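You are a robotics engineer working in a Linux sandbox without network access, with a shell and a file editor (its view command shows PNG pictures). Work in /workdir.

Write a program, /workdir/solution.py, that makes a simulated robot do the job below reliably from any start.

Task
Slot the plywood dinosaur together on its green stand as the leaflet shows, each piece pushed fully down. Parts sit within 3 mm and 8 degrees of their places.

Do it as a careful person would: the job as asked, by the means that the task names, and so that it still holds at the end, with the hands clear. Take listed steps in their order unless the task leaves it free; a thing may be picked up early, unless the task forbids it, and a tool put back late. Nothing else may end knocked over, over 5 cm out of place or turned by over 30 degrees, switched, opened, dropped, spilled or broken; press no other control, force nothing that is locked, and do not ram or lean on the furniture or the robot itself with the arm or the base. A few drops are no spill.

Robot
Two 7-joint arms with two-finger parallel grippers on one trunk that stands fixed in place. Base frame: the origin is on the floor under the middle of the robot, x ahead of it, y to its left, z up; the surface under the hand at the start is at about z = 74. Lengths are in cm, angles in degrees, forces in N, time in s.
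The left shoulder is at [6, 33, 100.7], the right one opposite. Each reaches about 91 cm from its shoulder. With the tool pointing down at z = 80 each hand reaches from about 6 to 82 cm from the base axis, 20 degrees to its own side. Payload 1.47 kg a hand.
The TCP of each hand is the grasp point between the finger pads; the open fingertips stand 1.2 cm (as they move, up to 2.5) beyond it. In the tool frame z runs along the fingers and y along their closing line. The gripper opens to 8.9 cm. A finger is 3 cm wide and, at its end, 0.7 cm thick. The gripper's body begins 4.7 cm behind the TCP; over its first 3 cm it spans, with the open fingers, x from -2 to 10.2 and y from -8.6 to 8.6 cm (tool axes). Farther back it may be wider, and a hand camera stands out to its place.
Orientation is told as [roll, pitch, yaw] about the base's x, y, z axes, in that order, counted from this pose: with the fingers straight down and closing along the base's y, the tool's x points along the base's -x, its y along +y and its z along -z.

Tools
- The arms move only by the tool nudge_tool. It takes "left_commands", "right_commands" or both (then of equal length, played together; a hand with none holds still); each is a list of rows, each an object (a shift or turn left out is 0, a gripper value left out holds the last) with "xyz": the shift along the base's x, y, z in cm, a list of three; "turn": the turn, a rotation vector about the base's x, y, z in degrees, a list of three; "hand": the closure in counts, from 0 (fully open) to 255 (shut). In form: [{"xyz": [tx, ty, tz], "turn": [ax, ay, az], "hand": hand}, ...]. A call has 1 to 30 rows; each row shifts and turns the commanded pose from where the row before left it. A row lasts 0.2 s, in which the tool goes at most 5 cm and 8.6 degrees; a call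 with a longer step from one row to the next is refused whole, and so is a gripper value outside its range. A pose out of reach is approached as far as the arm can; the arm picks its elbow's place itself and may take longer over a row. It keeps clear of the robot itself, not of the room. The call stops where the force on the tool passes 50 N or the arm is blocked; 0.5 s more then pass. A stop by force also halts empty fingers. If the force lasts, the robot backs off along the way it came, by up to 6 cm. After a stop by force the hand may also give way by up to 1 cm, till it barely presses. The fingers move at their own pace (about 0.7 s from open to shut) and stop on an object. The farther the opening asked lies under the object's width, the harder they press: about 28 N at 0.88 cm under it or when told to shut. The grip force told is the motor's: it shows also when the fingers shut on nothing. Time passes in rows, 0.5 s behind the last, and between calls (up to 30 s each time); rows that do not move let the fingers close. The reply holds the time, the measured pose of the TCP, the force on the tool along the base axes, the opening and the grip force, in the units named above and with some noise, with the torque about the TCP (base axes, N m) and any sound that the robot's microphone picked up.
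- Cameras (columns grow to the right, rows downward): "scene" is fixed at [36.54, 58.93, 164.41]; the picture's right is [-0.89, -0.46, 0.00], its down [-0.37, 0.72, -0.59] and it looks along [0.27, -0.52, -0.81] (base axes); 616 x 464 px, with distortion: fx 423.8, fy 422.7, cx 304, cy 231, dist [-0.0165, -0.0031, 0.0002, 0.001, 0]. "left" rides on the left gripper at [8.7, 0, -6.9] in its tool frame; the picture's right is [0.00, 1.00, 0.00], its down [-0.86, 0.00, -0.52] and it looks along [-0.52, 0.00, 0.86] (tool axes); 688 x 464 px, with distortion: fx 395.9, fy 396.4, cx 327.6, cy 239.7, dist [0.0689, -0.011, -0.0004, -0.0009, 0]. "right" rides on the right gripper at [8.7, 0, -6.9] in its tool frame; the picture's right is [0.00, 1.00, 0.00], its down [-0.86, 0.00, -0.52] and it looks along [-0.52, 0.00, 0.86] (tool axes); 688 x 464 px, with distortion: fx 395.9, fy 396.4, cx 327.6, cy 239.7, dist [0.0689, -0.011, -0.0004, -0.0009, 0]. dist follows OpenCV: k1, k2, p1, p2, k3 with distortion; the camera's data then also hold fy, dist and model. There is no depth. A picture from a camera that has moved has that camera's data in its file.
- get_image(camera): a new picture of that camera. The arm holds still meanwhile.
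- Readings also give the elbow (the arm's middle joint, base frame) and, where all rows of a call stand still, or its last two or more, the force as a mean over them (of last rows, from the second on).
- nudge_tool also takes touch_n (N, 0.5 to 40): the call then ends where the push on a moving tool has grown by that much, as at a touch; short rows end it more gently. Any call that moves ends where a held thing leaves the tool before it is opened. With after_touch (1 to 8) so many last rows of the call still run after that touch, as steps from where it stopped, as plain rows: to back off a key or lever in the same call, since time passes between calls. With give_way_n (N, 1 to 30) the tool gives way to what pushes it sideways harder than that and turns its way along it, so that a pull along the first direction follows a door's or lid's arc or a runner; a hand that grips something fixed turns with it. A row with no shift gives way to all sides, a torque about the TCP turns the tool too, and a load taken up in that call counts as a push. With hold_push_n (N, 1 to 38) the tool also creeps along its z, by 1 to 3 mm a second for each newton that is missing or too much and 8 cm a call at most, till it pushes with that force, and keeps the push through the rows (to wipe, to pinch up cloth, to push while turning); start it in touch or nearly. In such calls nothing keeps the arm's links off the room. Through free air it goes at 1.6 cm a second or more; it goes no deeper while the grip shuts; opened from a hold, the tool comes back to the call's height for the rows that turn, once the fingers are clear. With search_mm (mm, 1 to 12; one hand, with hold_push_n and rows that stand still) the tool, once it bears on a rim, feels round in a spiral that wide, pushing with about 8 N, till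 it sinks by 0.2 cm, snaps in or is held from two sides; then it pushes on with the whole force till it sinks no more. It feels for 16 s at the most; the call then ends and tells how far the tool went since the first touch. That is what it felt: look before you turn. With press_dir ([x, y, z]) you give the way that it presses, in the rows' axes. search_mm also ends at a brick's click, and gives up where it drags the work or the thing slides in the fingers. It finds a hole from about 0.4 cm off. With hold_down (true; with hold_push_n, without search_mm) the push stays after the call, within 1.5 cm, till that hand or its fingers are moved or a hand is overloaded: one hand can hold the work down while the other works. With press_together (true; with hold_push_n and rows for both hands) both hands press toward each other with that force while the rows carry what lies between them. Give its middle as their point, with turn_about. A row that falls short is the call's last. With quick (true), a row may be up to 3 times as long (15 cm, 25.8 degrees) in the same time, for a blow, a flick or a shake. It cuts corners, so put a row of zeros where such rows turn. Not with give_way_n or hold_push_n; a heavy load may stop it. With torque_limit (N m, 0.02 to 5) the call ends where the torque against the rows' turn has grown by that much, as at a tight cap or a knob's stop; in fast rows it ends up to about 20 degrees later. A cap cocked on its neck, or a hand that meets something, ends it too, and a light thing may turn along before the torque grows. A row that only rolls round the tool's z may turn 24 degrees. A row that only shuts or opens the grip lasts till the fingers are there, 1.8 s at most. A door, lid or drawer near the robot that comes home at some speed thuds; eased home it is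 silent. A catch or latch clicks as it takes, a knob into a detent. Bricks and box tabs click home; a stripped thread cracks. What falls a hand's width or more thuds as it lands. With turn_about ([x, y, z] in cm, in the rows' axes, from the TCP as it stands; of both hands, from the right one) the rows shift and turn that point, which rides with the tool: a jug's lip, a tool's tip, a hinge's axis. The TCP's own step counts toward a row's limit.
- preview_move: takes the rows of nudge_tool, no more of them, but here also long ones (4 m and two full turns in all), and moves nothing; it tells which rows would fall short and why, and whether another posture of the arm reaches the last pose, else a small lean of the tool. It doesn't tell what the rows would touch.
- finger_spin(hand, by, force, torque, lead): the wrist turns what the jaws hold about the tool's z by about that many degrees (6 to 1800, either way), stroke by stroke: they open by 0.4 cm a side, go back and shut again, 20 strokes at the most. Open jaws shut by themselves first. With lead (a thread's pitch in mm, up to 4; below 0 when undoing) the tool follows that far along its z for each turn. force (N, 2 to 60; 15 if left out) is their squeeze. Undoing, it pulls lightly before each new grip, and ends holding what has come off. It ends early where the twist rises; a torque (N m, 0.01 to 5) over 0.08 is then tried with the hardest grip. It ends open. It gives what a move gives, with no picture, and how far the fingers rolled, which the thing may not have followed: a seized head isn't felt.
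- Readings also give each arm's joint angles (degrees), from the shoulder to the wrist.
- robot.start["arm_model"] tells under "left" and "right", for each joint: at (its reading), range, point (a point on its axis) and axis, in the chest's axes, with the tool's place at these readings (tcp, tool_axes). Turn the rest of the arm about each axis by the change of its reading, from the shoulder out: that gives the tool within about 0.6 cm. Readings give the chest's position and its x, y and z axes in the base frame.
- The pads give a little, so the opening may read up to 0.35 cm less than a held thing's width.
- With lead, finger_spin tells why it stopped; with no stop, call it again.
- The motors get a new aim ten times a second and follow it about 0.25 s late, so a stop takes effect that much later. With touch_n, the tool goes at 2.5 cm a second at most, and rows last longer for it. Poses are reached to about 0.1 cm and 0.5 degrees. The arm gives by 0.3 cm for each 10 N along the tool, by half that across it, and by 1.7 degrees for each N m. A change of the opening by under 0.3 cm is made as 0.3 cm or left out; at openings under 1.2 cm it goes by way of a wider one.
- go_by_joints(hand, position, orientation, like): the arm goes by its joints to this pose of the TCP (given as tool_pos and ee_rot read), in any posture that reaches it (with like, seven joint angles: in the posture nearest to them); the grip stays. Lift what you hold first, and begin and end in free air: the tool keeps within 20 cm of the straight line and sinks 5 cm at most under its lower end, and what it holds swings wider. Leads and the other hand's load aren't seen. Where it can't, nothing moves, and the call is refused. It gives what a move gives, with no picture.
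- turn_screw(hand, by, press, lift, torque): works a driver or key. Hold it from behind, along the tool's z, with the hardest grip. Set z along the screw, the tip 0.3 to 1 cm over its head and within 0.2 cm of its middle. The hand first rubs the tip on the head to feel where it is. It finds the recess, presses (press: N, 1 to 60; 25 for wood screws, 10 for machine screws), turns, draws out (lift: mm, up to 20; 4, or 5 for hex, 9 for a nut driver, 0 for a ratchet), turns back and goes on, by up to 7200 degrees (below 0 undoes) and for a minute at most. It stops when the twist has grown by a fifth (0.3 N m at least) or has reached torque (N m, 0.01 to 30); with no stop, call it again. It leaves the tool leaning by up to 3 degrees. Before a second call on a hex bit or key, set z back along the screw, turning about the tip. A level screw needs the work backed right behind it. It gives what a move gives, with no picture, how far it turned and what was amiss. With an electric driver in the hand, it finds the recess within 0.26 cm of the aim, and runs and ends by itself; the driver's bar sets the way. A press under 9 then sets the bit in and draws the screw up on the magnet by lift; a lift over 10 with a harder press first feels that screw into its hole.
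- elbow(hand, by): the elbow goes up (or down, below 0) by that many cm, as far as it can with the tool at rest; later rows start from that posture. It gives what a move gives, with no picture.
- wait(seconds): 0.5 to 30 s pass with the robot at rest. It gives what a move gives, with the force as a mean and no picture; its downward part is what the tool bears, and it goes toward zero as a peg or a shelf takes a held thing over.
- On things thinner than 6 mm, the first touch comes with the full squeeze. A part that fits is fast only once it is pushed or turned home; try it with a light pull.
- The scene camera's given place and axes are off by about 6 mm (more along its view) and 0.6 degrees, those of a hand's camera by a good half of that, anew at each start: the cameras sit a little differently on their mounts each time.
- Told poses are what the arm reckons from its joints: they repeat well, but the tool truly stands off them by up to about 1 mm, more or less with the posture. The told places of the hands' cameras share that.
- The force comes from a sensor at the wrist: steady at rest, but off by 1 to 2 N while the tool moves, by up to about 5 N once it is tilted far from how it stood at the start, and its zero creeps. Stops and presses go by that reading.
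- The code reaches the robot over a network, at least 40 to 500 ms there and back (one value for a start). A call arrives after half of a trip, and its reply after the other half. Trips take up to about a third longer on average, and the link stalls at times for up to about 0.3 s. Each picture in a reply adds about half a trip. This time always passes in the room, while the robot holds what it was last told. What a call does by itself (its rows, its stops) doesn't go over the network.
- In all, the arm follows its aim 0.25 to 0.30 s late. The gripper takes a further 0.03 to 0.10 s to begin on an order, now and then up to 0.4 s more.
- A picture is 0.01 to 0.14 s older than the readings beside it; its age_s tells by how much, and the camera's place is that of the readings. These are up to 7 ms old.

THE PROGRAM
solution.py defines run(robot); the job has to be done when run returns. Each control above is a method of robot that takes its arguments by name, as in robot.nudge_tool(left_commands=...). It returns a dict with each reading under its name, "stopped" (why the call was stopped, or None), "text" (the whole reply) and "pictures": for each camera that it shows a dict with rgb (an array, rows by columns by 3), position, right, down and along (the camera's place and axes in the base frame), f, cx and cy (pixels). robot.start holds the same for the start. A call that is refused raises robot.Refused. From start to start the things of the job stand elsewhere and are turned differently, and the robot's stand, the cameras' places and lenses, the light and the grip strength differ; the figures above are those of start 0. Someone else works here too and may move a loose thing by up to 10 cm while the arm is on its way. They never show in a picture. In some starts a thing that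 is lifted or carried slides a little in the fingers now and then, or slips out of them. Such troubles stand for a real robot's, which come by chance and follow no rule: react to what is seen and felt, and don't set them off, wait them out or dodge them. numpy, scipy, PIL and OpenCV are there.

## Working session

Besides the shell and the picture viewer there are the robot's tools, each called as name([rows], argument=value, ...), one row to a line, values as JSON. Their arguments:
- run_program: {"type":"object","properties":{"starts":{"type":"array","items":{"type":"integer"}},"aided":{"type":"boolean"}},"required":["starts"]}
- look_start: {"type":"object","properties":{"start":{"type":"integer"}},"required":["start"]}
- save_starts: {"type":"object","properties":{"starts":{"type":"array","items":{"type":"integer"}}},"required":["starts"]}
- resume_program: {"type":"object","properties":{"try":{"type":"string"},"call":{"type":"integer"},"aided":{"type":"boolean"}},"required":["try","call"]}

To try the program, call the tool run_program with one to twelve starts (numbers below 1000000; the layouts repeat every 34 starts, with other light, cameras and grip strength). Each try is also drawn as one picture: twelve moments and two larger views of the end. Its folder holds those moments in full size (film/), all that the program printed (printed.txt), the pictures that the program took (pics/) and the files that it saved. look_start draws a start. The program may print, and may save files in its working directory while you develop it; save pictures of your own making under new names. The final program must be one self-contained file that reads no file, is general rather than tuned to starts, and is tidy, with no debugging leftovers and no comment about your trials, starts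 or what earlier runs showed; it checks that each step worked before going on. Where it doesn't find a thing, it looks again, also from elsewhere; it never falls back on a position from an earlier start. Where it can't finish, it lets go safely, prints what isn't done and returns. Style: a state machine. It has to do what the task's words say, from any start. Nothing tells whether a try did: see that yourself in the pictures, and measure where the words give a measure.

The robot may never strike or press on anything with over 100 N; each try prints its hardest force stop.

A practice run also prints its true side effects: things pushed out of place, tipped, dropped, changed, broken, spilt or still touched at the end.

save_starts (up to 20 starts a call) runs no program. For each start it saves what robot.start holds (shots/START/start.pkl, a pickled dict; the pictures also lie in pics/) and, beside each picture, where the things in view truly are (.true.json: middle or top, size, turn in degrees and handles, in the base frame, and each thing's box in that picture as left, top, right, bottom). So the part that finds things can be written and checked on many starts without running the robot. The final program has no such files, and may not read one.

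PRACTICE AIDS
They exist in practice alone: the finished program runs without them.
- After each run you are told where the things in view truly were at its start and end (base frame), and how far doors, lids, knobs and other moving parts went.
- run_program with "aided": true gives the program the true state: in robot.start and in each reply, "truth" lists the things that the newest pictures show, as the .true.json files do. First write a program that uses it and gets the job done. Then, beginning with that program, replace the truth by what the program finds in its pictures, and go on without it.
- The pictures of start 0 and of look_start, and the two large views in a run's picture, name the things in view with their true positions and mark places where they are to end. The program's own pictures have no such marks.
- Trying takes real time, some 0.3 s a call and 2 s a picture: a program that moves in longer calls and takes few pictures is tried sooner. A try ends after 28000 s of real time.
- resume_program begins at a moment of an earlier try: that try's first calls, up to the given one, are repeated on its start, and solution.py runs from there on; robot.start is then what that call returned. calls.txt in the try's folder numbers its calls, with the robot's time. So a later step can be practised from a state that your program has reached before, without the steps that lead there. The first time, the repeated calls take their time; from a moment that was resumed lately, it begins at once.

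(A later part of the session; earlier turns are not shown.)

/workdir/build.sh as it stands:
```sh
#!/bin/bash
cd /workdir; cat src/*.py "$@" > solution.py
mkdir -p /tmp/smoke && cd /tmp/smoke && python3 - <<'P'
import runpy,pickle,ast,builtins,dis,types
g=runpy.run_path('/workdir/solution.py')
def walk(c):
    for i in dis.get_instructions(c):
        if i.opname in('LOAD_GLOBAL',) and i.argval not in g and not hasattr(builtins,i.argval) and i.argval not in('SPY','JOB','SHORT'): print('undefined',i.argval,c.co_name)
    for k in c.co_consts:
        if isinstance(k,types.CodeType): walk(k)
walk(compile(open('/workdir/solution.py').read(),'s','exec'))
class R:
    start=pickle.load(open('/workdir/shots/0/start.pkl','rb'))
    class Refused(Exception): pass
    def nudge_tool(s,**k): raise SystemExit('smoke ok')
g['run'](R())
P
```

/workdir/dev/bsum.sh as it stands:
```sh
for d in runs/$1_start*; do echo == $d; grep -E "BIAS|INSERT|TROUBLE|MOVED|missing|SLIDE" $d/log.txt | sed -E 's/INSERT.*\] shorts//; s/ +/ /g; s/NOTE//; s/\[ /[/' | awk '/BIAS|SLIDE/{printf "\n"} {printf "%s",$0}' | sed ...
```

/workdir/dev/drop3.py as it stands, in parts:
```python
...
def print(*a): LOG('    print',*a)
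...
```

run_program(starts=[517,449,455,468,471,480], aided=true)

```text
start 517: the program ran to its end; ended at 1253 s after 771 calls; force stops 0; side effects: none; picture: runs/051_start517/film.png
truly, at the start (base frame, cm): dinosaur stand middle [70.1, 24.6, 75.3], turned -105.0 degrees; dinosaur backbone middle [50.2, 22.2, 78.8], turned -89.0 degrees; front legs piece middle [67.2, 52.8, 82.1], turned -89.0 degrees; hind legs piece middle [72.6, -7.7, 82.2], turned -78.0 degrees; dinosaur rib middle [67.3, 45.9, 79.6], turned -89.0 degrees; dinosaur rib middle [67.1, 56.3, 80.3], turned -89.0 degrees; dinosaur rib middle [74.1, -14.5, 80.7], turned -78.0 degrees; dinosaur rib middle [71.1, -0.9, 80.5], turned -78.0 degrees; dinosaur rib middle [67.2, 49.4, 80.0], turned -89.0 degrees; dinosaur rib middle [74.9, -18.0, 79.1], turned -78.0 degrees; dinosaur rib middle [71.9, -4.3, 78.1], turned -78.0 degrees; neck frill middle [73.4, -11.1, 79.0], turned -78.0 degrees; grooved batten middle [50.2, 22.1, 75.1], turned -89.0 degrees; slotted parts block middle [73.0, -9.4, 75.1], turned -78.0 degrees
truly, at the end (base frame, cm): dinosaur stand middle [70.1, 24.6, 75.3], turned -105.0 degrees; dinosaur backbone middle [70.1, 24.8, 87.2], turned -105.0 degrees; front legs piece middle [71.8, 31.0, 82.1], turned -105.0 degrees; hind legs piece middle [68.2, 17.5, 82.2], turned -105.0 degrees; dinosaur rib middle [72.5, 33.7, 86.9], turned -105.0 degrees; dinosaur rib middle [71.1, 28.3, 87.7], turned -105.0 degrees; dinosaur rib middle [70.4, 25.6, 87.8], turned 75.0 degrees; dinosaur rib middle [69.6, 22.9, 87.8], turned -105.0 degrees; dinosaur rib middle [68.9, 20.2, 88.1], turned -105.0 degrees; dinosaur rib middle [67.4, 14.8, 87.1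], turned 75.0 degrees; dinosaur rib middle [66.7, 12.1, 86.1], turned -105.0 degrees; dinosaur rib middle [66.0, 9.4, 85.2], turned 75.0 degrees; neck frill middle [73.3, 36.4, 88.6], turned 75.0 degrees; horns piece middle [74.0, 39.1, 88.0], turned -105.0 degrees; slotted parts block middle [67.1, 54.5, 75.1], turned -89.0 degrees
Setback: the piece slipped out of the left hand.
All pieces are mounted.

start 449: the program ran to its end; ended at 958 s after 616 calls; force stops 0; side effects: none; picture: runs/051_start449/film.png
truly, at the start (base frame, cm): dinosaur stand middle [70.1, 24.6, 75.3], turned -105.0 degrees; dinosaur backbone middle [50.2, 22.2, 78.8], turned -89.0 degrees; front legs piece middle [67.2, 52.8, 82.1], turned -89.0 degrees; hind legs piece middle [72.6, -7.7, 82.2], turned -78.0 degrees; dinosaur rib middle [67.3, 45.9, 79.6], turned -89.0 degrees; dinosaur rib middle [67.1, 56.3, 80.3], turned -89.0 degrees; dinosaur rib middle [74.1, -14.5, 80.7], turned -78.0 degrees; dinosaur rib middle [71.1, -0.9, 80.5], turned -78.0 degrees; dinosaur rib middle [67.2, 49.4, 80.0], turned -89.0 degrees; dinosaur rib middle [74.9, -18.0, 79.1], turned -78.0 degrees; dinosaur rib middle [66.9, 63.3, 78.6], turned -89.0 degrees; dinosaur rib middle [71.9, -4.3, 78.1], turned -78.0 degrees; neck frill middle [73.4, -11.1, 79.0], turned -78.0 degrees; horns piece middle [66.9, 59.8, 78.8], turned -89.0 degrees; grooved batten middle [50.2, 22.1, 75.1], turned -89.0 degrees; slotted parts block middle [73.0, -9.4, 75.1], turned -78.0 degrees
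truly, at the end (base frame, cm): dinosaur stand middle [70.1, 24.6, 75.3], turned -105.0 degrees; dinosaur backbone middle [70.1, 24.8, 87.2], turned -105.0 degrees; front legs piece middle [71.8, 31.0, 82.1], turned -105.0 degrees; hind legs piece middle [68.2, 17.5, 82.2], turned -105.0 degrees; dinosaur rib middle [72.5, 33.7, 86.9], turned -105.0 degrees; dinosaur rib middle [71.1, 28.3, 87.7], turned -105.0 degrees; dinosaur rib middle [70.4, 25.6, 87.8], turned 75.0 degrees; dinosaur rib middle [69.6, 22.9, 87.8], turned -105.0 degrees; dinosaur rib middle [68.9, 20.2, 88.1], turned -105.0 degrees; dinosaur rib middle [67.4, 14.8, 87.1], turned 74.0 degrees; dinosaur rib middle [66.7, 12.1, 86.1], turned -105.0 degrees; dinosaur rib middle [66.0, 9.4, 85.2], turned -105.0 degrees; neck frill middle [73.3, 36.4, 88.6], turned 75.0 degrees; horns piece middle [74.0, 39.1, 88.0], turned -105.0 degrees; slotted parts block middle [67.1, 54.6, 75.1], turned -89.0 degrees
All pieces are mounted.

start 455: the program ran to its end; ended at 1065 s after 664 calls; force stops 0; side effects: none; picture: runs/051_start455/film.png
truly, at the start (base frame, cm): dinosaur stand middle [55.2, 31.4, 75.3], turned -94.0 degrees; dinosaur backbone middle [39.4, 25.1, 78.8], turned -95.0 degrees; front legs piece middle [56.2, 62.8, 82.1], turned -88.0 degrees; hind legs piece middle [61.6, 0.1, 82.2], turned -80.0 degrees; dinosaur rib middle [56.5, 55.8, 79.6], turned -88.0 degrees; dinosaur rib middle [56.1, 66.3, 80.3], turned -88.0 degrees; dinosaur rib middle [62.8, -6.8, 80.7], turned -80.0 degrees; dinosaur rib middle [60.4, 7.0, 80.5], turned -80.0 degrees; dinosaur rib middle [56.4, 59.3, 80.0], turned -88.0 degrees; dinosaur rib middle [63.4, -10.3, 79.1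], turned -80.0 degrees; dinosaur rib middle [55.8, 73.3, 78.6], turned -88.0 degrees; dinosaur rib middle [61.0, 3.5, 78.1], turned -80.0 degrees; neck frill middle [62.1, -3.4, 79.0], turned -80.0 degrees; horns piece middle [55.9, 69.8, 78.8], turned -88.0 degrees; grooved batten middle [39.4, 25.0, 75.1], turned -95.0 degrees; dinosaur leaflet middle [84.1, 21.7, 87.3], turned -95.0 degrees
truly, at the end (base frame, cm): dinosaur stand middle [55.2, 31.4, 75.3], turned -94.0 degrees; dinosaur backbone middle [55.2, 31.6, 87.2], turned -94.0 degrees; front legs piece middle [55.7, 38.0, 82.1], turned -94.0 degrees; hind legs piece middle [54.7, 24.0, 82.2], turned -94.0 degrees; dinosaur rib middle [55.8, 40.8, 86.9], turned -94.0 degrees; dinosaur rib middle [55.5, 35.2, 87.7], turned -94.0 degrees; dinosaur rib middle [55.3, 32.4, 87.8], turned -94.0 degrees; dinosaur rib middle [55.1, 29.6, 87.8], turned -94.0 degrees; dinosaur rib middle [54.9, 26.8, 88.1], turned -94.0 degrees; dinosaur rib middle [54.5, 21.2, 87.1], turned -94.0 degrees; dinosaur rib middle [54.3, 18.4, 86.1], turned -94.0 degrees; dinosaur rib middle [54.1, 15.6, 85.2], turned -94.0 degrees; neck frill middle [56.1, 43.6, 88.6], turned -93.0 degrees; horns piece middle [56.2, 46.4, 88.0], turned -94.0 degrees; slotted parts block middle [56.2, 64.5, 75.1], turned -88.0 degrees
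Setback: the piece slipped out of the left hand.
All pieces are mounted.

start 468: the program ran to its end; ended at 877 s after 572 calls; force stops 0; side effects: none; picture: runs/051_start468/film.png
truly, at the start (base frame, cm): dinosaur stand middle [62.0, 20.5, 75.3], turned -99.0 degrees; dinosaur backbone middle [47.0, 19.9, 78.8], turned -90.0 degrees; front legs piece middle [61.5, 53.6, 82.1], turned -110.0 degrees; hind legs piece middle [65.8, -9.8, 82.2], turned -72.0 degrees; dinosaur rib middle [59.1, 47.1, 79.6], turned -110.0 degrees; dinosaur rib middle [62.7, 56.9, 80.3], turned -110.0 degrees; dinosaur rib middle [67.9, -16.4, 80.7], turned -72.0 degrees; dinosaur rib middle [63.6, -3.1, 80.5], turned -72.0 degrees; dinosaur rib middle [60.3, 50.4, 80.0], turned -110.0 degrees; dinosaur rib middle [69.0, -19.8, 79.1], turned -72.0 degrees; dinosaur rib middle [65.1, 63.5, 78.6], turned -110.0 degrees; dinosaur rib middle [64.7, -6.4, 78.1], turned -72.0 degrees; neck frill middle [66.8, -13.1, 79.0], turned -72.0 degrees; horns piece middle [63.9, 60.2, 78.8], turned -110.0 degrees; grooved batten middle [47.0, 19.7, 75.1], turned -90.0 degrees; slotted parts block middle [66.3, -11.4, 75.1], turned -72.0 degrees
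truly, at the end (base frame, cm): dinosaur stand middle [62.0, 20.5, 75.3], turned -99.0 degrees; dinosaur backbone middle [62.0, 20.7, 87.2], turned -99.0 degrees; front legs piece middle [63.0, 27.0, 82.1], turned -99.0 degrees; hind legs piece middle [60.9, 13.2, 82.2], turned -99.0 degrees; dinosaur rib middle [63.4, 29.8, 86.9], turned -98.0 degrees; dinosaur rib middle [62.6, 24.3, 87.7], turned -98.0 degrees; dinosaur rib middle [62.2, 21.5, 87.8], turned 82.0 degrees; dinosaur rib middle [61.8, 18.8, 87.8], turned -98.0 degrees; dinosaur rib middle [61.3, 16.0, 88.1], turned -98.0 degrees; dinosaur rib middle [60.5, 10.4, 87.1], turned -99.0 degrees; dinosaur rib middle [60.1, 7.7, 86.1], turned -99.0 degrees; dinosaur rib middle [59.6, 4.9, 85.2], turned -99.0 degrees; neck frill middle [63.8, 32.6, 88.6], turned -98.0 degrees; horns piece middle [64.3, 35.4, 88.0], turned -99.0 degrees; slotted parts block middle [62.1, 55.3, 75.1], turned -110.0 degrees
All pieces are mounted.

start 471: the program ran to its end; ended at 952 s after 630 calls; force stops 0; side effects: none; picture: runs/051_start471/film.png
truly, at the start (base frame, cm): dinosaur stand middle [65.8, 30.2, 75.3], turned -98.0 degrees; dinosaur backbone middle [44.8, 26.8, 78.8], turned -93.0 degrees; front legs piece middle [64.8, 63.6, 82.1], turned -99.0 degrees; hind legs piece middle [65.6, 0.8, 82.2], turned -78.0 degrees; dinosaur rib middle [63.6, 56.7, 79.6], turned -99.0 degrees; dinosaur rib middle [65.3, 67.0, 80.3], turned -99.0 degrees; dinosaur rib middle [67.0, -6.0, 80.7], turned -78.0 degrees; dinosaur rib middle [64.2, 7.7, 80.5], turned -78.0 degrees; dinosaur rib middle [64.2, 60.1, 80.0], turned -99.0 degrees; dinosaur rib middle [67.7, -9.4, 79.1], turned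 -78.0 degrees; dinosaur rib middle [66.5, 73.9, 78.6], turned -99.0 degrees; dinosaur rib middle [64.9, 4.3, 78.1], turned -78.0 degrees; neck frill middle [66.3, -2.6, 79.0], turned -78.0 degrees; horns piece middle [65.8, 70.5, 78.8], turned -99.0 degrees; grooved batten middle [44.8, 26.6, 75.1], turned -93.0 degrees
truly, at the end (base frame, cm): dinosaur stand middle [65.8, 30.2, 75.3], turned -98.0 degrees; dinosaur backbone middle [65.9, 30.3, 87.2], turned -98.0 degrees; front legs piece middle [66.7, 36.7, 82.1], turned -98.0 degrees; hind legs piece middle [64.8, 22.8, 82.2], turned -97.0 degrees; dinosaur rib middle [67.1, 39.5, 86.9], turned -98.0 degrees; dinosaur rib middle [66.4, 33.9, 87.7], turned -98.0 degrees; dinosaur rib middle [66.0, 31.2, 87.8], turned -98.0 degrees; dinosaur rib middle [65.6, 28.4, 87.8], turned -98.0 degrees; dinosaur rib middle [65.2, 25.6, 88.1], turned -98.0 degrees; dinosaur rib middle [64.5, 20.1, 87.1], turned -98.0 degrees; dinosaur rib middle [64.1, 17.3, 86.1], turned -98.0 degrees; dinosaur rib middle [63.7, 14.5, 85.2], turned -98.0 degrees; neck frill middle [67.5, 42.3, 88.6], turned -98.0 degrees; horns piece middle [67.9, 45.0, 88.0], turned -98.0 degrees; slotted parts block middle [65.1, 65.3, 75.1], turned -99.0 degrees
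Setback: the hind legs is not seen in its seat.
All pieces are mounted.

start 480: the program ran to its end; ended at 899 s after 539 calls; force stops 0; side effects: none; picture: runs/051_start480/film.png
truly, at the start (base frame, cm): dinosaur stand middle [65.2, 31.4, 75.3], turned -87.0 degrees; dinosaur backbone middle [47.9, 38.9, 78.8], turned -95.0 degrees; front legs piece middle [62.6, 60.2, 82.1], turned -89.0 degrees; hind legs piece middle [65.5, 2.3, 82.2], turned -79.0 degrees; dinosaur rib middle [62.8, 53.2, 79.6], turned -89.0 degrees; dinosaur rib middle [62.5, 63.7, 80.3], turned -89.0 degrees; dinosaur rib middle [66.8, -4.5, 80.7], turned -79.0 degrees; dinosaur rib middle [64.2, 9.2, 80.5], turned -79.0 degrees; dinosaur rib middle [62.7, 56.7, 80.0], turned -89.0 degrees; dinosaur rib middle [67.5, -8.0, 79.1], turned -79.0 degrees; dinosaur rib middle [62.3, 70.7, 78.6], turned -89.0 degrees; dinosaur rib middle [64.9, 5.8, 78.1], turned -79.0 degrees; neck frill middle [66.2, -1.1, 79.0], turned -79.0 degrees; horns piece middle [62.4, 67.2, 78.8], turned -89.0 degrees; slotted parts block middle [65.9, 0.6, 75.1], turned -79.0 degrees; grooved batten middle [47.8, 38.8, 75.1], turned -95.0 degrees
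truly, at the end (base frame, cm): dinosaur stand middle [65.1, 31.4, 75.3], turned -86.0 degrees; dinosaur backbone middle [65.1, 31.6, 87.2], turned -87.0 degrees; front legs piece middle [64.7, 38.0, 82.1], turned -86.0 degrees; hind legs piece middle [65.5, 24.0, 82.2], turned -86.0 degrees; dinosaur rib middle [64.5, 40.8, 86.9], turned -87.0 degrees; dinosaur rib middle [64.9, 35.2, 87.7], turned -87.0 degrees; dinosaur rib middle [65.0, 32.4, 87.8], turned -87.0 degrees; dinosaur rib middle [65.2, 29.6, 87.8], turned -87.0 degrees; dinosaur rib middle [65.4, 26.8, 88.1], turned -87.0 degrees; dinosaur rib middle [65.7, 21.2, 87.1], turned -87.0 degrees; dinosaur rib middle [65.8, 18.4, 86.1], turned -87.0 degrees; dinosaur rib middle [66.0, 15.6, 85.2], turned -87.0 degrees; neck frill middle [64.4, 43.6, 88.6], turned -86.0 degrees; horns piece middle [64.2, 46.4, 88.0], turned -87.0 degrees; slotted parts block middle [62.6, 61.9, 75.1], turned -88.0 degrees; grooved batten middle [47.9, 38.8, 75.1], turned -95.0 degrees
All pieces are mounted.
```

```bash
cd /workdir; bash dev/bsum.sh 051 | awk 'length>75 || /^==/' | cut -c1-230
```

```text
== runs/051_start449
== runs/051_start455
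hind legs [0.23 0. 0. ] [1.73 1.72 1.8 ]  [1.71 1.72 1.72 1.83 1.83 0.08]  [0.08] 
 SLIDE pink 4.7 0.15 -0.25 [2.71 2.6 2.43 2.38]  [-0.38]  TROUBLE the piece slipped out of the left hand
== runs/051_start468
 SLIDE teal 5.2 -0.17 -0.43 [2.04 2.04 2.04]  [1.5 1.5 1.44 1.38 1.39 1.65 1.65 0.56 0.52] 
== runs/051_start471
 SLIDE hind legs -7.5 -0.19 -0.33 [-0.67]  seen [0.24]  missing hind legs TROUBLE the hind legs is not seen in its seat [0.07]  [0.07] 
== runs/051_start480
backbone [0.24 0. 0. ] [1.92 1.92 1.88]  [1.92 1.9 1.8 1.6 1.62 1.62 1.57 1.57 1.82 1.76 -0.01] 
== runs/051_start517
backbone [0. 0. 0.19] [1.74 1.58 1.59]  [1.63 1.63 1.62 1.62 1.62 1.62 1.62 1.64 1.64 1.64 1.64]  [1.67 -0.08] 
yellow [0.21 0. 0. ] [1.46 1.46 1.42]  [1.45 1.45 1.38 1.43 1.42 -0.14]  [0.16] 
```

```bash
cd /workdir; ./build.sh; python3 - <<'P'
import ast,re,collections
s=open('/workdir/solution.py').read(); t=ast.parse(s)
print('lines',s.count('\n'),'max',max(map(len,s.split('\n'))))
names=collections.Counter(re.findall(r'[A-Za-z_]\w*',s))
for n in ast.walk(t):
    if isinstance(n,(ast.FunctionDef,ast.ClassDef)) and names[n.name]<2 and not n.name.startswith('__'): print('unused def',n.name)
    if isinstance(n,ast.Name) and isinstance(n.ctx,ast.Store) and names[n.id]<2: print('unused name',n.id,n.lineno)
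    if isinstance(n,ast.Attribute) and isinstance(n.ctx,ast.Store) and names[n.attr]<2: print('unused attr',n.attr,n.lineno)
    if isinstance(n,(ast.Import,ast.ImportFrom)):
        for a in n.names:
            if names[a.asname or a.name]<2: print('unused import',a.name)
for f in ast.walk(t):
    if isinstance(f,ast.FunctionDef):
        st={n.id for n in ast.walk(f) if isinstance(n,ast.Name) and isinstance(n.ctx,ast.Store)}|{a.arg for a in f.args.args}
        ld={n.id for n in ast.walk(f) if isinstance(n,ast.Name) and isinstance(n.ctx,ast.Load)}
        u=st-ld-{'_','self'}
        if u: print('unused local',f.name,u)
P
grep -nE "open\(|pickle|imwrite|truth|LOG|TODO|start [0-9]|trial|sleep|print\(" solution.py; grep -n "#" solution.py | cut -c1-150
```

```text
lines 2162 max 128
unused local __init__ {'scores'}
1303:                trials = self.varied(poses, sigma, reach, 24)
1304:                poses = trials[np.arange(len(poses)), self.scores(np.vstack(trials)).reshape(len(poses), -1).argmax(1)]
1686:        print(f"Setback: {trouble}.")
2021:        print(f"Not mounted: {undone}." if undone else "All pieces are mounted.")
14:# ---------------------------------------------------------------- poses (4 x 4, cm and degrees)
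85:# ---------------------------------------------------------------- shapes
245:# ---------------------------------------------------------------- the kit
246:# A piece's own frame has x across it, y up from its lowest edge and z through the ply.
247:# The stand's frame has x toward the tail and z up from the table.
257:# Hue (degrees), its tolerance, and the least and the most saturation.
265:# A face in the shade gets its light from the wood around it, and looks warmer.
271:# The backbone's twelve slots from the head to the tail, and the height of each one's end.
283:# Height, end of the slot, and the outer and inner ellipse (half width, half height, height of the middle).
434:# ---------------------------------------------------------------- fitting shapes to pictures
607:# ---------------------------------------------------------------- the arms
616:# The hand: fingers as seen along the tool's x (from the pad's lower edge), the rest as seen along its y.
623:# The wrist as seen along its axis, with x up the forearm.
716:    # Seeing
733:    # Reaching
780:    # Moving
845:    # Gripping
865:# ---------------------------------------------------------------- what is where
870:# How far a piece may be off its nominal pose: along and about its own x, y and z.
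878:# How far a piece may be from its seat and still count as in it.
880:# Bounds on the share of a thing's outline that the pictures bear out.
882:# Half way between what plain paint and the stand's lettering measure.
1155:# ---------------------------------------------------------------- finding a piece in any pose
1328:# ---------------------------------------------------------------- grips
1333:# T is the tool's pose in the piece's frame; the fingers come with the opening and stop at the width.
1402:# ---------------------------------------------------------------- planning
1409:# The seat is the piece's pose in the holder's frame.
1445:    # Ways
1486:    # Standing a piece in a slot or groove
1542:    # Taking up a loose piece and passing it to the other hand
1652:# ---------------------------------------------------------------- the job
1656:# A piece that stops between ENGAGED and MOUTHS short of home bears on the mouth of a slot. Beyond DEEP_SLOT, that is
1657:# one of the backbone's, and steps along the backbone come first; below it, steps across the backbone do.
1660:# A push on its head or tail tips the backbone; a lift by this much lets it settle.
1696:    # States that find things
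1780:    # States that decide
1817:    # States that take hold of a piece
1904:    # States that put a piece in its seat
1991:    # States that end the job
2023:    # Helpers
2070:    # Moving about
2119:    # Lookingsmoke ok
```

```bash
cd /workdir; cp solution.py keep/solution_v9.py; rm -rf src_v9; cp -r src src_v9; md5sum solution.py
```

```text
05922f85150effc0c9ca8a8eea59cd43  solution.py
```

run_program(starts=[522,523,524,525,526,527,528,529,530,531,532,533])

```text
start 522: the program ran to its end; ended at 922 s after 457 calls; force stops 0; side effects: none; picture: runs/052_start522/film.png
truly, at the start (base frame, cm): dinosaur stand middle [72.2, 14.5, 75.3], turned -98.0 degrees; dinosaur backbone middle [51.8, 17.0, 78.8], turned -98.0 degrees; front legs piece middle [70.1, 46.2, 82.1], turned -82.0 degrees; hind legs piece middle [67.5, -16.5, 82.2], turned -104.0 degrees; dinosaur rib middle [71.1, 39.2, 79.6], turned -82.0 degrees; dinosaur rib middle [69.7, 49.6, 80.3], turned -82.0 degrees; dinosaur rib middle [65.8, -23.3, 80.7], turned -104.0 degrees; dinosaur rib middle [69.1, -9.7, 80.5], turned -104.0 degrees; dinosaur rib middle [70.6, 42.7, 80.0], turned -82.0 degrees; dinosaur rib middle [65.0, -26.7, 79.1], turned -104.0 degrees; dinosaur rib middle [68.7, 56.6, 78.6], turned -82.0 degrees; dinosaur rib middle [68.3, -13.1, 78.1], turned -104.0 degrees; neck frill middle [66.6, -19.9, 79.0], turned -104.0 degrees; horns piece middle [69.1, 53.1, 78.8], turned -82.0 degrees; grooved batten middle [51.7, 16.9, 75.1], turned -98.0 degrees
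truly, at the end (base frame, cm): dinosaur stand middle [72.2, 14.5, 75.3], turned -98.0 degrees; dinosaur backbone middle [72.2, 14.7, 87.2], turned -98.0 degrees; front legs piece middle [73.2, 21.0, 82.1], turned -98.0 degrees; hind legs piece middle [71.2, 7.2, 82.2], turned -99.0 degrees; dinosaur rib middle [73.6, 23.8, 86.9], turned -98.0 degrees; dinosaur rib middle [72.8, 18.3, 87.7], turned -99.0 degrees; dinosaur rib middle [72.4, 15.5, 87.8], turned -99.0 degrees; dinosaur rib middle [71.9, 12.8, 87.8], turned -99.0 degrees; dinosaur rib middle [71.5, 10.0, 88.1], turned -99.0 degrees; dinosaur rib middle [70.7, 4.5, 87.1], turned -99.0 degrees; dinosaur rib middle [70.3, 1.7, 86.1], turned -98.0 degrees; dinosaur rib middle [69.9, -1.1, 85.2], turned -98.0 degrees; neck frill middle [74.0, 26.6, 88.6], turned -99.0 degrees; horns piece middle [74.4, 29.4, 88.0], turned -98.0 degrees; slotted parts block middle [69.9, 47.9, 75.1], turned -82.0 degrees
All pieces are mounted.

start 523: the program ran to its end; ended at 926 s after 489 calls; force stops 0; side effects: none; picture: runs/052_start523/film.png
truly, at the start (base frame, cm): dinosaur stand middle [55.2, 31.4, 75.3], turned -94.0 degrees; dinosaur backbone middle [39.4, 25.1, 78.8], turned -95.0 degrees; front legs piece middle [56.2, 62.8, 82.1], turned -88.0 degrees; hind legs piece middle [61.6, 0.1, 82.2], turned -80.0 degrees; dinosaur rib middle [56.5, 55.8, 79.6], turned -88.0 degrees; dinosaur rib middle [56.1, 66.3, 80.3], turned -88.0 degrees; dinosaur rib middle [62.8, -6.8, 80.7], turned -80.0 degrees; dinosaur rib middle [60.4, 7.0, 80.5], turned -80.0 degrees; dinosaur rib middle [56.4, 59.3, 80.0], turned -88.0 degrees; dinosaur rib middle [63.4, -10.3, 79.1], turned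 -80.0 degrees; dinosaur rib middle [55.8, 73.3, 78.6], turned -88.0 degrees; dinosaur rib middle [61.0, 3.5, 78.1], turned -80.0 degrees; neck frill middle [62.1, -3.4, 79.0], turned -80.0 degrees; horns piece middle [55.9, 69.8, 78.8], turned -88.0 degrees; grooved batten middle [39.4, 25.0, 75.1], turned -95.0 degrees; slotted parts block middle [61.9, -1.6, 75.1], turned -80.0 degrees
truly, at the end (base frame, cm): dinosaur stand middle [55.2, 31.4, 75.3], turned -94.0 degrees; dinosaur backbone middle [55.2, 31.5, 87.2], turned -94.0 degrees; front legs piece middle [55.6, 38.0, 82.1], turned -94.0 degrees; hind legs piece middle [54.6, 24.0, 82.2], turned -94.0 degrees; dinosaur rib middle [55.8, 40.8, 86.9], turned -94.0 degrees; dinosaur rib middle [55.5, 35.2, 87.7], turned -94.0 degrees; dinosaur rib middle [55.2, 32.4, 87.8], turned -94.0 degrees; dinosaur rib middle [55.0, 29.6, 87.8], turned -94.0 degrees; dinosaur rib middle [54.8, 26.8, 88.1], turned -94.0 degrees; dinosaur rib middle [54.4, 21.2, 87.1], turned -94.0 degrees; dinosaur rib middle [54.2, 18.4, 86.1], turned -94.0 degrees; dinosaur rib middle [54.0, 15.6, 85.2], turned -94.0 degrees; neck frill middle [56.1, 43.6, 88.6], turned -94.0 degrees; horns piece middle [56.3, 46.4, 88.0], turned -94.0 degrees; slotted parts block middle [56.2, 64.6, 75.1], turned -88.0 degrees
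Setback: the piece slipped out of the left hand.
All pieces are mounted.

start 524: the program ran to its end; ended at 967 s after 534 calls; force stops 0; side effects: none; picture: runs/052_start524/film.png
truly, at the start (base frame, cm): dinosaur stand middle [68.5, 15.6, 75.3], turned -89.0 degrees; dinosaur backbone middle [50.4, 14.1, 78.8], turned -73.0 degrees; front legs piece middle [70.8, 47.7, 82.1], turned -88.0 degrees; hind legs piece middle [74.6, -17.7, 82.2], turned -81.0 degrees; dinosaur rib middle [71.1, 40.7, 79.6], turned -88.0 degrees; dinosaur rib middle [70.7, 51.2, 80.3], turned -88.0 degrees; dinosaur rib middle [75.7, -24.6, 80.7], turned -81.0 degrees; dinosaur rib middle [73.5, -10.8, 80.5], turned -81.0 degrees; dinosaur rib middle [70.9, 44.2, 80.0], turned -88.0 degrees; dinosaur rib middle [76.2, -28.1, 79.1], turned -81.0 degrees; dinosaur rib middle [70.4, 58.2, 78.6], turned -88.0 degrees; neck frill middle [75.1, -21.2, 79.0], turned -81.0 degrees; horns piece middle [70.5, 54.7, 78.8], turned -88.0 degrees; grooved batten middle [50.4, 13.9, 75.1], turned -73.0 degrees; slotted parts block middle [74.9, -19.4, 75.1], turned -81.0 degrees
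truly, at the end (base frame, cm): dinosaur stand middle [68.5, 15.6, 75.3], turned -89.0 degrees; dinosaur backbone middle [68.5, 15.7, 87.2], turned -89.0 degrees; front legs piece middle [68.4, 22.1, 82.1], turned -89.0 degrees; hind legs piece middle [68.7, 8.2, 82.2], turned -89.0 degrees; dinosaur rib middle [68.3, 25.0, 86.9], turned -89.0 degrees; dinosaur rib middle [68.4, 19.3, 87.7], turned -89.0 degrees; dinosaur rib middle [68.5, 16.6, 87.8], turned 91.0 degrees; dinosaur rib middle [68.6, 13.7, 87.8], turned 91.0 degrees; dinosaur rib middle [68.6, 10.9, 88.1], turned -89.0 degrees; dinosaur rib middle [68.7, 5.4, 87.1], turned -89.0 degrees; dinosaur rib middle [68.8, 2.5, 86.1], turned -89.0 degrees; dinosaur rib middle [68.8, -0.3, 85.2], turned -89.0 degrees; neck frill middle [68.3, 27.8, 88.6], turned 91.0 degrees; horns piece middle [68.2, 30.6, 88.0], turned -89.0 degrees; slotted parts block middle [70.7, 49.4, 75.1], turned -88.0 degrees
All pieces are mounted.

start 525: the program ran to its end; ended at 755 s after 487 calls; force stops 0; side effects: none; picture: runs/052_start525/film.png
truly, at the start (base frame, cm): dinosaur stand middle [68.9, 20.4, 75.3], turned -77.0 degrees; dinosaur backbone middle [50.8, 26.2, 78.8], turned -81.0 degrees; front legs piece middle [70.3, 51.5, 82.1], turned -75.0 degrees; hind legs piece middle [71.4, -12.8, 82.2], turned -61.0 degrees; dinosaur rib middle [72.1, 44.7, 79.6], turned -75.0 degrees; dinosaur rib middle [69.4, 54.9, 80.3], turned -75.0 degrees; dinosaur rib middle [74.8, -19.0, 80.7], turned -61.0 degrees; dinosaur rib middle [68.0, -6.7, 80.5], turned -61.0 degrees; dinosaur rib middle [71.2, 48.1, 80.0], turned -75.0 degrees; dinosaur rib middle [76.5, -22.0, 79.1], turned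 -61.0 degrees; dinosaur rib middle [67.5, 61.6, 78.6], turned -75.0 degrees; dinosaur rib middle [69.7, -9.8, 78.1], turned -61.0 degrees; neck frill middle [73.1, -15.9, 79.0], turned -61.0 degrees; horns piece middle [68.4, 58.2, 78.8], turned -75.0 degrees; grooved batten middle [50.8, 26.0, 75.1], turned -81.0 degrees; slotted parts block middle [72.2, -14.4, 75.1], turned -61.0 degrees
truly, at the end (base frame, cm): dinosaur stand middle [68.9, 20.4, 75.3], turned -77.0 degrees; dinosaur backbone middle [68.8, 20.5, 87.2], turned -77.0 degrees; front legs piece middle [67.4, 26.8, 82.1], turned -77.0 degrees; hind legs piece middle [70.5, 13.2, 82.2], turned -77.0 degrees; dinosaur rib middle [66.8, 29.6, 86.9], turned -77.0 degrees; dinosaur rib middle [68.1, 24.1, 87.7], turned -77.0 degrees; dinosaur rib middle [68.7, 21.4, 87.8], turned 103.0 degrees; dinosaur rib middle [69.3, 18.6, 87.8], turned -77.0 degrees; dinosaur rib middle [69.9, 15.9, 88.1], turned -77.0 degrees; dinosaur rib middle [71.1, 10.5, 87.1], turned -77.0 degrees; dinosaur rib middle [71.7, 7.7, 86.1], turned -77.0 degrees; dinosaur rib middle [72.3, 5.0, 85.2], turned -77.0 degrees; neck frill middle [66.2, 32.3, 88.6], turned 103.0 degrees; horns piece middle [65.6, 35.0, 88.0], turned -77.0 degrees; slotted parts block middle [69.8, 53.2, 75.1], turned -75.0 degrees
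All pieces are mounted.

start 526: the program ran to its end; ended at 729 s after 429 calls; force stops 0; side effects: none; picture: runs/052_start526/film.png
truly, at the start (base frame, cm): dinosaur stand middle [57.2, 30.8, 75.3], turned -85.0 degrees; dinosaur backbone middle [42.5, 40.6, 78.8], turned -86.0 degrees; front legs piece middle [68.3, 60.1, 82.1], turned -74.0 degrees; hind legs piece middle [68.3, 0.9, 82.2], turned -98.0 degrees; dinosaur rib middle [70.2, 53.4, 79.6], turned -74.0 degrees; dinosaur rib middle [67.3, 63.5, 80.3], turned -74.0 degrees; dinosaur rib middle [67.3, -6.0, 80.7], turned -98.0 degrees; dinosaur rib middle [69.3, 7.9, 80.5], turned -98.0 degrees; dinosaur rib middle [69.2, 56.8, 80.0], turned -74.0 degrees; dinosaur rib middle [66.8, -9.5, 79.1], turned -98.0 degrees; dinosaur rib middle [65.4, 70.2, 78.6], turned -74.0 degrees; dinosaur rib middle [68.8, 4.4, 78.1], turned -98.0 degrees; neck frill middle [67.8, -2.5, 79.0], turned -98.0 degrees; horns piece middle [66.3, 66.8, 78.8], turned -74.0 degrees; grooved batten middle [42.5, 40.5, 75.1], turned -86.0 degrees; slotted parts block middle [68.1, -0.8, 75.1], turned -98.0 degrees
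truly, at the end (base frame, cm): dinosaur stand middle [57.2, 30.8, 75.3], turned -85.0 degrees; dinosaur backbone middle [57.2, 30.9, 87.2], turned -86.0 degrees; front legs piece middle [56.7, 37.4, 82.1], turned -85.0 degrees; hind legs piece middle [57.8, 23.4, 82.2], turned -85.0 degrees; dinosaur rib middle [56.5, 40.2, 86.9], turned -85.0 degrees; dinosaur rib middle [56.9, 34.6, 87.7], turned -85.0 degrees; dinosaur rib middle [57.2, 31.8, 87.8], turned -85.0 degrees; dinosaur rib middle [57.4, 29.0, 87.8], turned -85.0 degrees; dinosaur rib middle [57.6, 26.2, 88.1], turned -86.0 degrees; dinosaur rib middle [58.0, 20.6, 87.1], turned -86.0 degrees; dinosaur rib middle [58.2, 17.8, 86.1], turned -86.0 degrees; dinosaur rib middle [58.5, 15.0, 85.2], turned -86.0 degrees; neck frill middle [56.3, 43.0, 88.6], turned -86.0 degrees; horns piece middle [56.1, 45.7, 88.0], turned -86.0 degrees; slotted parts block middle [67.8, 61.8, 75.1], turned -74.0 degrees; grooved batten middle [42.4, 40.5, 75.1], turned -86.0 degrees
All pieces are mounted.

start 527: the program ran to its end; ended at 703 s after 415 calls; force stops 0; side effects: none; picture: runs/052_start527/film.png
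truly, at the start (base frame, cm): dinosaur stand middle [59.6, 30.0, 75.3], turned -99.0 degrees; dinosaur backbone middle [38.0, 30.1, 78.8], turned -98.0 degrees; front legs piece middle [55.1, 62.6, 82.1], turned -117.0 degrees; hind legs piece middle [63.5, 1.8, 82.2], turned -96.0 degrees; dinosaur rib middle [52.0, 56.3, 79.6], turned -117.0 degrees; dinosaur rib middle [56.7, 65.7, 80.3], turned -117.0 degrees; dinosaur rib middle [62.8, -5.2, 80.7], turned -96.0 degrees; dinosaur rib middle [64.2, 8.8, 80.5], turned -96.0 degrees; dinosaur rib middle [53.6, 59.4, 80.0], turned -117.0 degrees; dinosaur rib middle [62.5, -8.6, 79.1], turned -96.0 degrees; dinosaur rib middle [59.8, 71.9, 78.6], turned -117.0 degrees; dinosaur rib middle [63.8, 5.3, 78.1], turned -96.0 degrees; neck frill middle [63.1, -1.7, 79.0], turned -96.0 degrees; horns piece middle [58.2, 68.8, 78.8], turned -117.0 degrees; grooved batten middle [38.0, 29.9, 75.1], turned -98.0 degrees; slotted parts block middle [63.3, 0.1, 75.1], turned -96.0 degrees
truly, at the end (base frame, cm): dinosaur stand middle [59.6, 30.0, 75.3], turned -99.0 degrees; dinosaur backbone middle [59.6, 30.2, 87.2], turned -99.0 degrees; front legs piece middle [60.7, 36.5, 82.1], turned -99.0 degrees; hind legs piece middle [58.5, 22.7, 82.2], turned -99.0 degrees; dinosaur rib middle [61.1, 39.3, 86.9], turned -99.0 degrees; dinosaur rib middle [60.2, 33.8, 87.7], turned -99.0 degrees; dinosaur rib middle [59.8, 31.0, 87.8], turned -99.0 degrees; dinosaur rib middle [59.4, 28.2, 87.8], turned -99.0 degrees; dinosaur rib middle [58.9, 25.5, 88.1], turned -99.0 degrees; dinosaur rib middle [58.0, 20.0, 87.1], turned -99.0 degrees; dinosaur rib middle [57.6, 17.2, 86.1], turned -99.0 degrees; dinosaur rib middle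 [57.2, 14.4, 85.2], turned -99.0 degrees; neck frill middle [61.5, 42.1, 88.6], turned -99.0 degrees; horns piece middle [62.0, 44.9, 88.0], turned -99.0 degrees; slotted parts block middle [55.9, 64.1, 75.1], turned -117.0 degrees; dinosaur leaflet middle [81.4, 34.3, 87.3], turned -90.0 degrees
All pieces are mounted.

start 528: the program ran to its end; ended at 1302 s after 796 calls; force stops 0; side effects: none; picture: runs/052_start528/film.png
truly, at the start (base frame, cm): dinosaur stand middle [58.3, 21.8, 75.3], turned -88.0 degrees; dinosaur backbone middle [45.7, 18.3, 78.8], turned -92.0 degrees; front legs piece middle [63.4, 52.0, 82.1], turned -102.0 degrees; hind legs piece middle [60.8, -13.4, 82.2], turned -63.0 degrees; dinosaur rib middle [62.0, 45.2, 79.6], turned -102.0 degrees; dinosaur rib middle [64.1, 55.5, 80.3], turned -102.0 degrees; dinosaur rib middle [64.0, -19.6, 80.7], turned -63.0 degrees; dinosaur rib middle [57.6, -7.2, 80.5], turned -63.0 degrees; dinosaur rib middle [62.7, 48.6, 80.0], turned -102.0 degrees; dinosaur rib middle [65.6, -22.7, 79.1], turned -63.0 degrees; dinosaur rib middle [65.6, 62.3, 78.6], turned -102.0 degrees; dinosaur rib middle [59.2, -10.3, 78.1], turned -63.0 degrees; neck frill middle [62.4, -16.5, 79.0], turned -63.0 degrees; horns piece middle [64.8, 58.9, 78.8], turned -102.0 degrees; slotted parts block middle [61.6, -14.9, 75.1], turned -63.0 degrees; slotted parts block middle [63.8, 53.7, 75.1], turned -102.0 degrees
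truly, at the end (base frame, cm): dinosaur stand middle [58.3, 21.8, 75.3], turned -88.0 degrees; dinosaur backbone middle [58.4, 22.0, 87.2], turned -88.0 degrees; front legs piece middle [58.2, 28.4, 82.1], turned -88.0 degrees; hind legs piece middle [58.6, 14.4, 82.2], turned -88.0 degrees; dinosaur rib middle [58.1, 31.2, 86.9], turned -88.0 degrees; dinosaur rib middle [58.3, 25.6, 87.7], turned -88.0 degrees; dinosaur rib middle [58.3, 22.8, 87.8], turned 92.0 degrees; dinosaur rib middle [58.4, 20.0, 87.8], turned -88.0 degrees; dinosaur rib middle [58.5, 17.2, 88.1], turned -88.0 degrees; dinosaur rib middle [58.6, 11.6, 87.1], turned -88.0 degrees; dinosaur rib middle [58.7, 8.8, 86.1], turned -89.0 degrees; dinosaur rib middle [58.8, 6.0, 85.2], turned -88.0 degrees; neck frill middle [58.0, 34.0, 88.6], turned -88.0 degrees; horns piece middle [58.0, 36.8, 88.0], turned -88.0 degrees; slotted parts block middle [63.8, 53.7, 75.1], turned -102.0 degrees
Setback: the piece slipped out of the left hand.
Setback: the right hand ran into the green rib.
Setback: the right hand ran into the green rib.
All pieces are mounted.

start 529: the program ran to its end; ended at 873 s after 506 calls; force stops 0; side effects: none; picture: runs/052_start529/film.png
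truly, at the start (base frame, cm): dinosaur stand middle [65.0, 10.8, 75.3], turned -96.0 degrees; dinosaur backbone middle [45.6, 17.1, 78.8], turned -94.0 degrees; front legs piece middle [66.1, 41.1, 82.1], turned -76.0 degrees; hind legs piece middle [63.6, -21.9, 82.2], turned -72.0 degrees; dinosaur rib middle [67.8, 34.3, 79.6], turned -76.0 degrees; dinosaur rib middle [65.3, 44.5, 80.3], turned -76.0 degrees; dinosaur rib middle [65.8, -28.6, 80.7], turned -72.0 degrees; dinosaur rib middle [61.5, -15.3, 80.5], turned -72.0 degrees; dinosaur rib middle [67.0, 37.7, 80.0], turned -76.0 degrees; dinosaur rib middle [66.9, -31.9, 79.1], turned -72.0 degrees; dinosaur rib middle [63.7, 51.3, 78.6], turned -76.0 degrees; dinosaur rib middle [62.6, -18.6, 78.1], turned -72.0 degrees; neck frill middle [64.7, -25.3, 79.0], turned -72.0 degrees; horns piece middle [64.4, 47.8, 78.8], turned -76.0 degrees; grooved batten middle [45.6, 17.0, 75.1], turned -94.0 degrees; slotted parts block middle [64.2, -23.6, 75.1], turned -72.0 degrees
truly, at the end (base frame, cm): dinosaur stand middle [65.0, 10.8, 75.3], turned -96.0 degrees; dinosaur backbone middle [65.0, 10.9, 87.2], turned -96.0 degrees; front legs piece middle [65.7, 17.3, 82.1], turned -96.0 degrees; hind legs piece middle [64.2, 3.4, 82.2], turned -96.0 degrees; dinosaur rib middle [66.0, 20.1, 86.9], turned -96.0 degrees; dinosaur rib middle [65.4, 14.5, 87.7], turned -96.0 degrees; dinosaur rib middle [65.1, 11.7, 87.8], turned -96.0 degrees; dinosaur rib middle [64.8, 9.0, 87.8], turned -96.0 degrees; dinosaur rib middle [64.5, 6.2, 88.1], turned -96.0 degrees; dinosaur rib middle [63.9, 0.6, 87.1], turned -96.0 degrees; dinosaur rib middle [63.6, -2.2, 86.1], turned -96.0 degrees; dinosaur rib middle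 [63.2, -5.0, 85.2], turned -96.0 degrees; neck frill middle [66.4, 22.9, 88.6], turned 84.0 degrees; horns piece middle [66.7, 25.7, 88.0], turned -96.0 degrees
All pieces are mounted.

start 530: the program ran to its end; ended at 681 s after 446 calls; force stops 0; side effects: none; picture: runs/052_start530/film.png
truly, at the start (base frame, cm): dinosaur stand middle [63.3, 24.6, 75.3], turned -85.0 degrees; dinosaur backbone middle [40.5, 31.1, 78.8], turned -85.0 degrees; front legs piece middle [62.6, 56.2, 82.1], turned -64.0 degrees; hind legs piece middle [62.3, -4.7, 82.2], turned -68.0 degrees; dinosaur rib middle [65.7, 49.9, 79.6], turned -64.0 degrees; dinosaur rib middle [61.0, 59.4, 80.3], turned -64.0 degrees; dinosaur rib middle [64.9, -11.2, 80.7], turned -68.0 degrees; dinosaur rib middle [59.8, 1.8, 80.5], turned -68.0 degrees; dinosaur rib middle [64.1, 53.1, 80.0], turned -64.0 degrees; dinosaur rib middle [66.2, -14.5, 79.1], turned -68.0 degrees; dinosaur rib middle [58.0, 65.6, 78.6], turned -64.0 degrees; dinosaur rib middle [61.0, -1.5, 78.1], turned -68.0 degrees; neck frill middle [63.6, -8.0, 79.0], turned -68.0 degrees; horns piece middle [59.4, 62.5, 78.8], turned -64.0 degrees; grooved batten middle [40.5, 31.0, 75.1], turned -85.0 degrees; slotted parts block middle [63.0, -6.4, 75.1], turned -68.0 degrees
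truly, at the end (base frame, cm): dinosaur stand middle [63.3, 24.6, 75.3], turned -85.0 degrees; dinosaur backbone middle [63.3, 24.8, 87.2], turned -85.0 degrees; front legs piece middle [62.8, 31.2, 82.1], turned -85.0 degrees; hind legs piece middle [63.9, 17.2, 82.2], turned -85.0 degrees; dinosaur rib middle [62.6, 34.0, 86.9], turned -86.0 degrees; dinosaur rib middle [63.1, 28.4, 87.7], turned -86.0 degrees; dinosaur rib middle [63.3, 25.6, 87.8], turned -86.0 degrees; dinosaur rib middle [63.5, 22.8, 87.8], turned -86.0 degrees; dinosaur rib middle [63.7, 20.0, 88.1], turned -86.0 degrees; dinosaur rib middle [64.2, 14.5, 87.1], turned -86.0 degrees; dinosaur rib middle [64.4, 11.7, 86.1], turned -85.0 degrees; dinosaur rib middle [64.6, 8.9, 85.2], turned -85.0 degrees; neck frill middle [62.4, 36.8, 88.6], turned -85.0 degrees; horns piece middle [62.2, 39.6, 88.0], turned -85.0 degrees; slotted parts block middle [61.8, 57.8, 75.1], turned -64.0 degrees; grooved batten middle [40.5, 31.0, 75.1], turned -85.0 degrees
All pieces are mounted.

start 531: the program ran to its end; ended at 794 s after 445 calls; force stops 0; side effects: none; picture: runs/052_start531/film.png
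truly, at the start (base frame, cm): dinosaur stand middle [70.6, 16.2, 75.3], turned -87.0 degrees; dinosaur backbone middle [50.3, 19.4, 78.8], turned -84.0 degrees; front legs piece middle [67.9, 47.9, 82.1], turned -94.0 degrees; hind legs piece middle [62.6, -14.5, 82.2], turned -92.0 degrees; dinosaur rib middle [67.4, 40.9, 79.6], turned -94.0 degrees; dinosaur rib middle [68.1, 51.4, 80.3], turned -94.0 degrees; dinosaur rib middle [62.4, -21.5, 80.7], turned -92.0 degrees; dinosaur rib middle [62.9, -7.5, 80.5], turned -92.0 degrees; dinosaur rib middle [67.6, 44.4, 80.0], turned -94.0 degrees; dinosaur rib middle [62.2, -25.0, 79.1], turned -92.0 degrees; dinosaur rib middle [68.6, 58.4, 78.6], turned -94.0 degrees; dinosaur rib middle [62.8, -11.0, 78.1], turned -92.0 degrees; neck frill middle [62.5, -18.0, 79.0], turned -92.0 degrees; horns piece middle [68.3, 54.9, 78.8], turned -94.0 degrees; grooved batten middle [50.4, 19.3, 75.1], turned -84.0 degrees; slotted parts block middle [62.6, -16.3, 75.1], turned -92.0 degrees
truly, at the end (base frame, cm): dinosaur stand middle [70.6, 16.2, 75.3], turned -87.0 degrees; dinosaur backbone middle [70.6, 16.4, 87.2], turned -87.0 degrees; front legs piece middle [70.3, 22.8, 82.1], turned -87.0 degrees; hind legs piece middle [71.0, 8.8, 82.2], turned -87.0 degrees; dinosaur rib middle [70.2, 25.6, 86.9], turned -88.0 degrees; dinosaur rib middle [70.4, 20.0, 87.7], turned -87.0 degrees; dinosaur rib middle [70.6, 17.2, 87.8], turned -87.0 degrees; dinosaur rib middle [70.7, 14.4, 87.8], turned -87.0 degrees; dinosaur rib middle [70.8, 11.6, 88.1], turned -87.0 degrees; dinosaur rib middle [71.1, 6.0, 87.1], turned -87.0 degrees; dinosaur rib middle [71.2, 3.2, 86.1], turned -87.0 degrees; dinosaur rib middle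 [71.3, 0.4, 85.2], turned -87.0 degrees; neck frill middle [70.1, 28.4, 88.6], turned -88.0 degrees; horns piece middle [70.0, 31.2, 88.0], turned -87.0 degrees; slotted parts block middle [68.0, 49.7, 75.1], turned -94.0 degrees
All pieces are mounted.

start 532: the program ran to its end; ended at 925 s after 511 calls; force stops 0; side effects: none; picture: runs/052_start532/film.png
truly, at the start (base frame, cm): dinosaur stand middle [70.1, 15.5, 75.3], turned 132.0 degrees; dinosaur backbone middle [46.1, 7.6, 78.8], turned -92.0 degrees; front legs piece middle [63.1, 44.9, 82.1], turned -104.0 degrees; hind legs piece middle [71.9, -13.8, 82.2], turned -99.0 degrees; dinosaur rib middle [61.4, 38.1, 79.6], turned -104.0 degrees; dinosaur rib middle [64.0, 48.3, 80.3], turned -104.0 degrees; dinosaur rib middle [70.8, -20.7, 80.7], turned -99.0 degrees; dinosaur rib middle [73.0, -6.9, 80.5], turned -99.0 degrees; dinosaur rib middle [62.3, 41.5, 80.0], turned -104.0 degrees; dinosaur rib middle [70.3, -24.2, 79.1], turned -99.0 degrees; dinosaur rib middle [65.7, 55.1, 78.6], turned -104.0 degrees; dinosaur rib middle [72.4, -10.4, 78.1], turned -99.0 degrees; neck frill middle [71.3, -17.3, 79.0], turned -99.0 degrees; horns piece middle [64.8, 51.7, 78.8], turned -104.0 degrees; grooved batten middle [46.1, 7.5, 75.1], turned -92.0 degrees; slotted parts block middle [71.6, -15.5, 75.1], turned -99.0 degrees
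truly, at the end (base frame, cm): dinosaur stand middle [70.1, 15.5, 75.3], turned 132.0 degrees; dinosaur backbone middle [70.2, 15.4, 87.2], turned 132.0 degrees; front legs piece middle [74.5, 10.7, 82.1], turned -48.0 degrees; hind legs piece middle [65.1, 21.0, 82.2], turned -48.0 degrees; dinosaur rib middle [76.4, 8.6, 86.9], turned -48.0 degrees; dinosaur rib middle [72.7, 12.7, 87.7], turned -48.0 degrees; dinosaur rib middle [70.8, 14.8, 87.8], turned -47.0 degrees; dinosaur rib middle [68.9, 16.9, 87.8], turned -48.0 degrees; dinosaur rib middle [67.0, 18.9, 88.1], turned -48.0 degrees; dinosaur rib middle [63.2, 23.1, 87.1], turned 133.0 degrees; dinosaur rib middle [61.4, 25.2, 86.1], turned -48.0 degrees; dinosaur rib middle [59.5, 27.2, 85.2], turned 132.0 degrees; neck frill middle [78.4, 6.5, 88.6], turned -48.0 degrees; horns piece middle [80.2, 4.5, 88.0], turned 132.0 degrees; slotted parts block middle [63.6, 46.7, 75.1], turned -104.0 degrees
All pieces are mounted.

start 533: the program ran to its end; ended at 1013 s after 510 calls; force stops 0; side effects: none; picture: runs/052_start533/film.png
truly, at the start (base frame, cm): dinosaur stand middle [57.5, 20.9, 75.3], turned -91.0 degrees; dinosaur backbone middle [40.1, 25.4, 78.8], turned -89.0 degrees; front legs piece middle [54.8, 52.3, 82.1], turned -96.0 degrees; hind legs piece middle [62.6, -9.6, 82.2], turned -76.0 degrees; dinosaur rib middle [54.1, 45.3, 79.6], turned -96.0 degrees; dinosaur rib middle [55.2, 55.8, 80.3], turned -96.0 degrees; dinosaur rib middle [64.3, -16.4, 80.7], turned -76.0 degrees; dinosaur rib middle [60.9, -2.8, 80.5], turned -76.0 degrees; dinosaur rib middle [54.4, 48.8, 80.0], turned -96.0 degrees; dinosaur rib middle [65.2, -19.8, 79.1],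 turned -76.0 degrees; dinosaur rib middle [55.9, 62.7, 78.6], turned -96.0 degrees; dinosaur rib middle [61.7, -6.2, 78.1], turned -76.0 degrees; neck frill middle [63.5, -13.0, 79.0], turned -76.0 degrees; grooved batten middle [40.1, 25.3, 75.1], turned -89.0 degrees; slotted parts block middle [63.0, -11.3, 75.1], turned -76.0 degrees
truly, at the end (base frame, cm): dinosaur stand middle [57.5, 20.9, 75.3], turned -91.0 degrees; dinosaur backbone middle [57.5, 21.1, 87.2], turned -91.0 degrees; front legs piece middle [57.5, 27.5, 82.1], turned -91.0 degrees; hind legs piece middle [57.4, 13.5, 82.2], turned -91.0 degrees; dinosaur rib middle [57.6, 30.3, 86.9], turned -91.0 degrees; dinosaur rib middle [57.5, 24.7, 87.7], turned -91.0 degrees; dinosaur rib middle [57.5, 21.9, 87.8], turned -91.0 degrees; dinosaur rib middle [57.4, 19.1, 87.8], turned -91.0 degrees; dinosaur rib middle [57.4, 16.3, 88.1], turned -91.0 degrees; dinosaur rib middle [57.3, 10.7, 87.1], turned -91.0 degrees; dinosaur rib middle [57.3, 7.9, 86.1], turned -91.0 degrees; dinosaur rib middle [57.2, 5.1, 85.2], turned -91.0 degrees; neck frill middle [57.6, 33.1, 88.6], turned -91.0 degrees; horns piece middle [57.7, 35.9, 88.0], turned -91.0 degrees; slotted parts block middle [55.0, 54.0, 75.1], turned -96.0 degrees
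Setback: the piece slipped out of the left hand.
All pieces are mounted.
```

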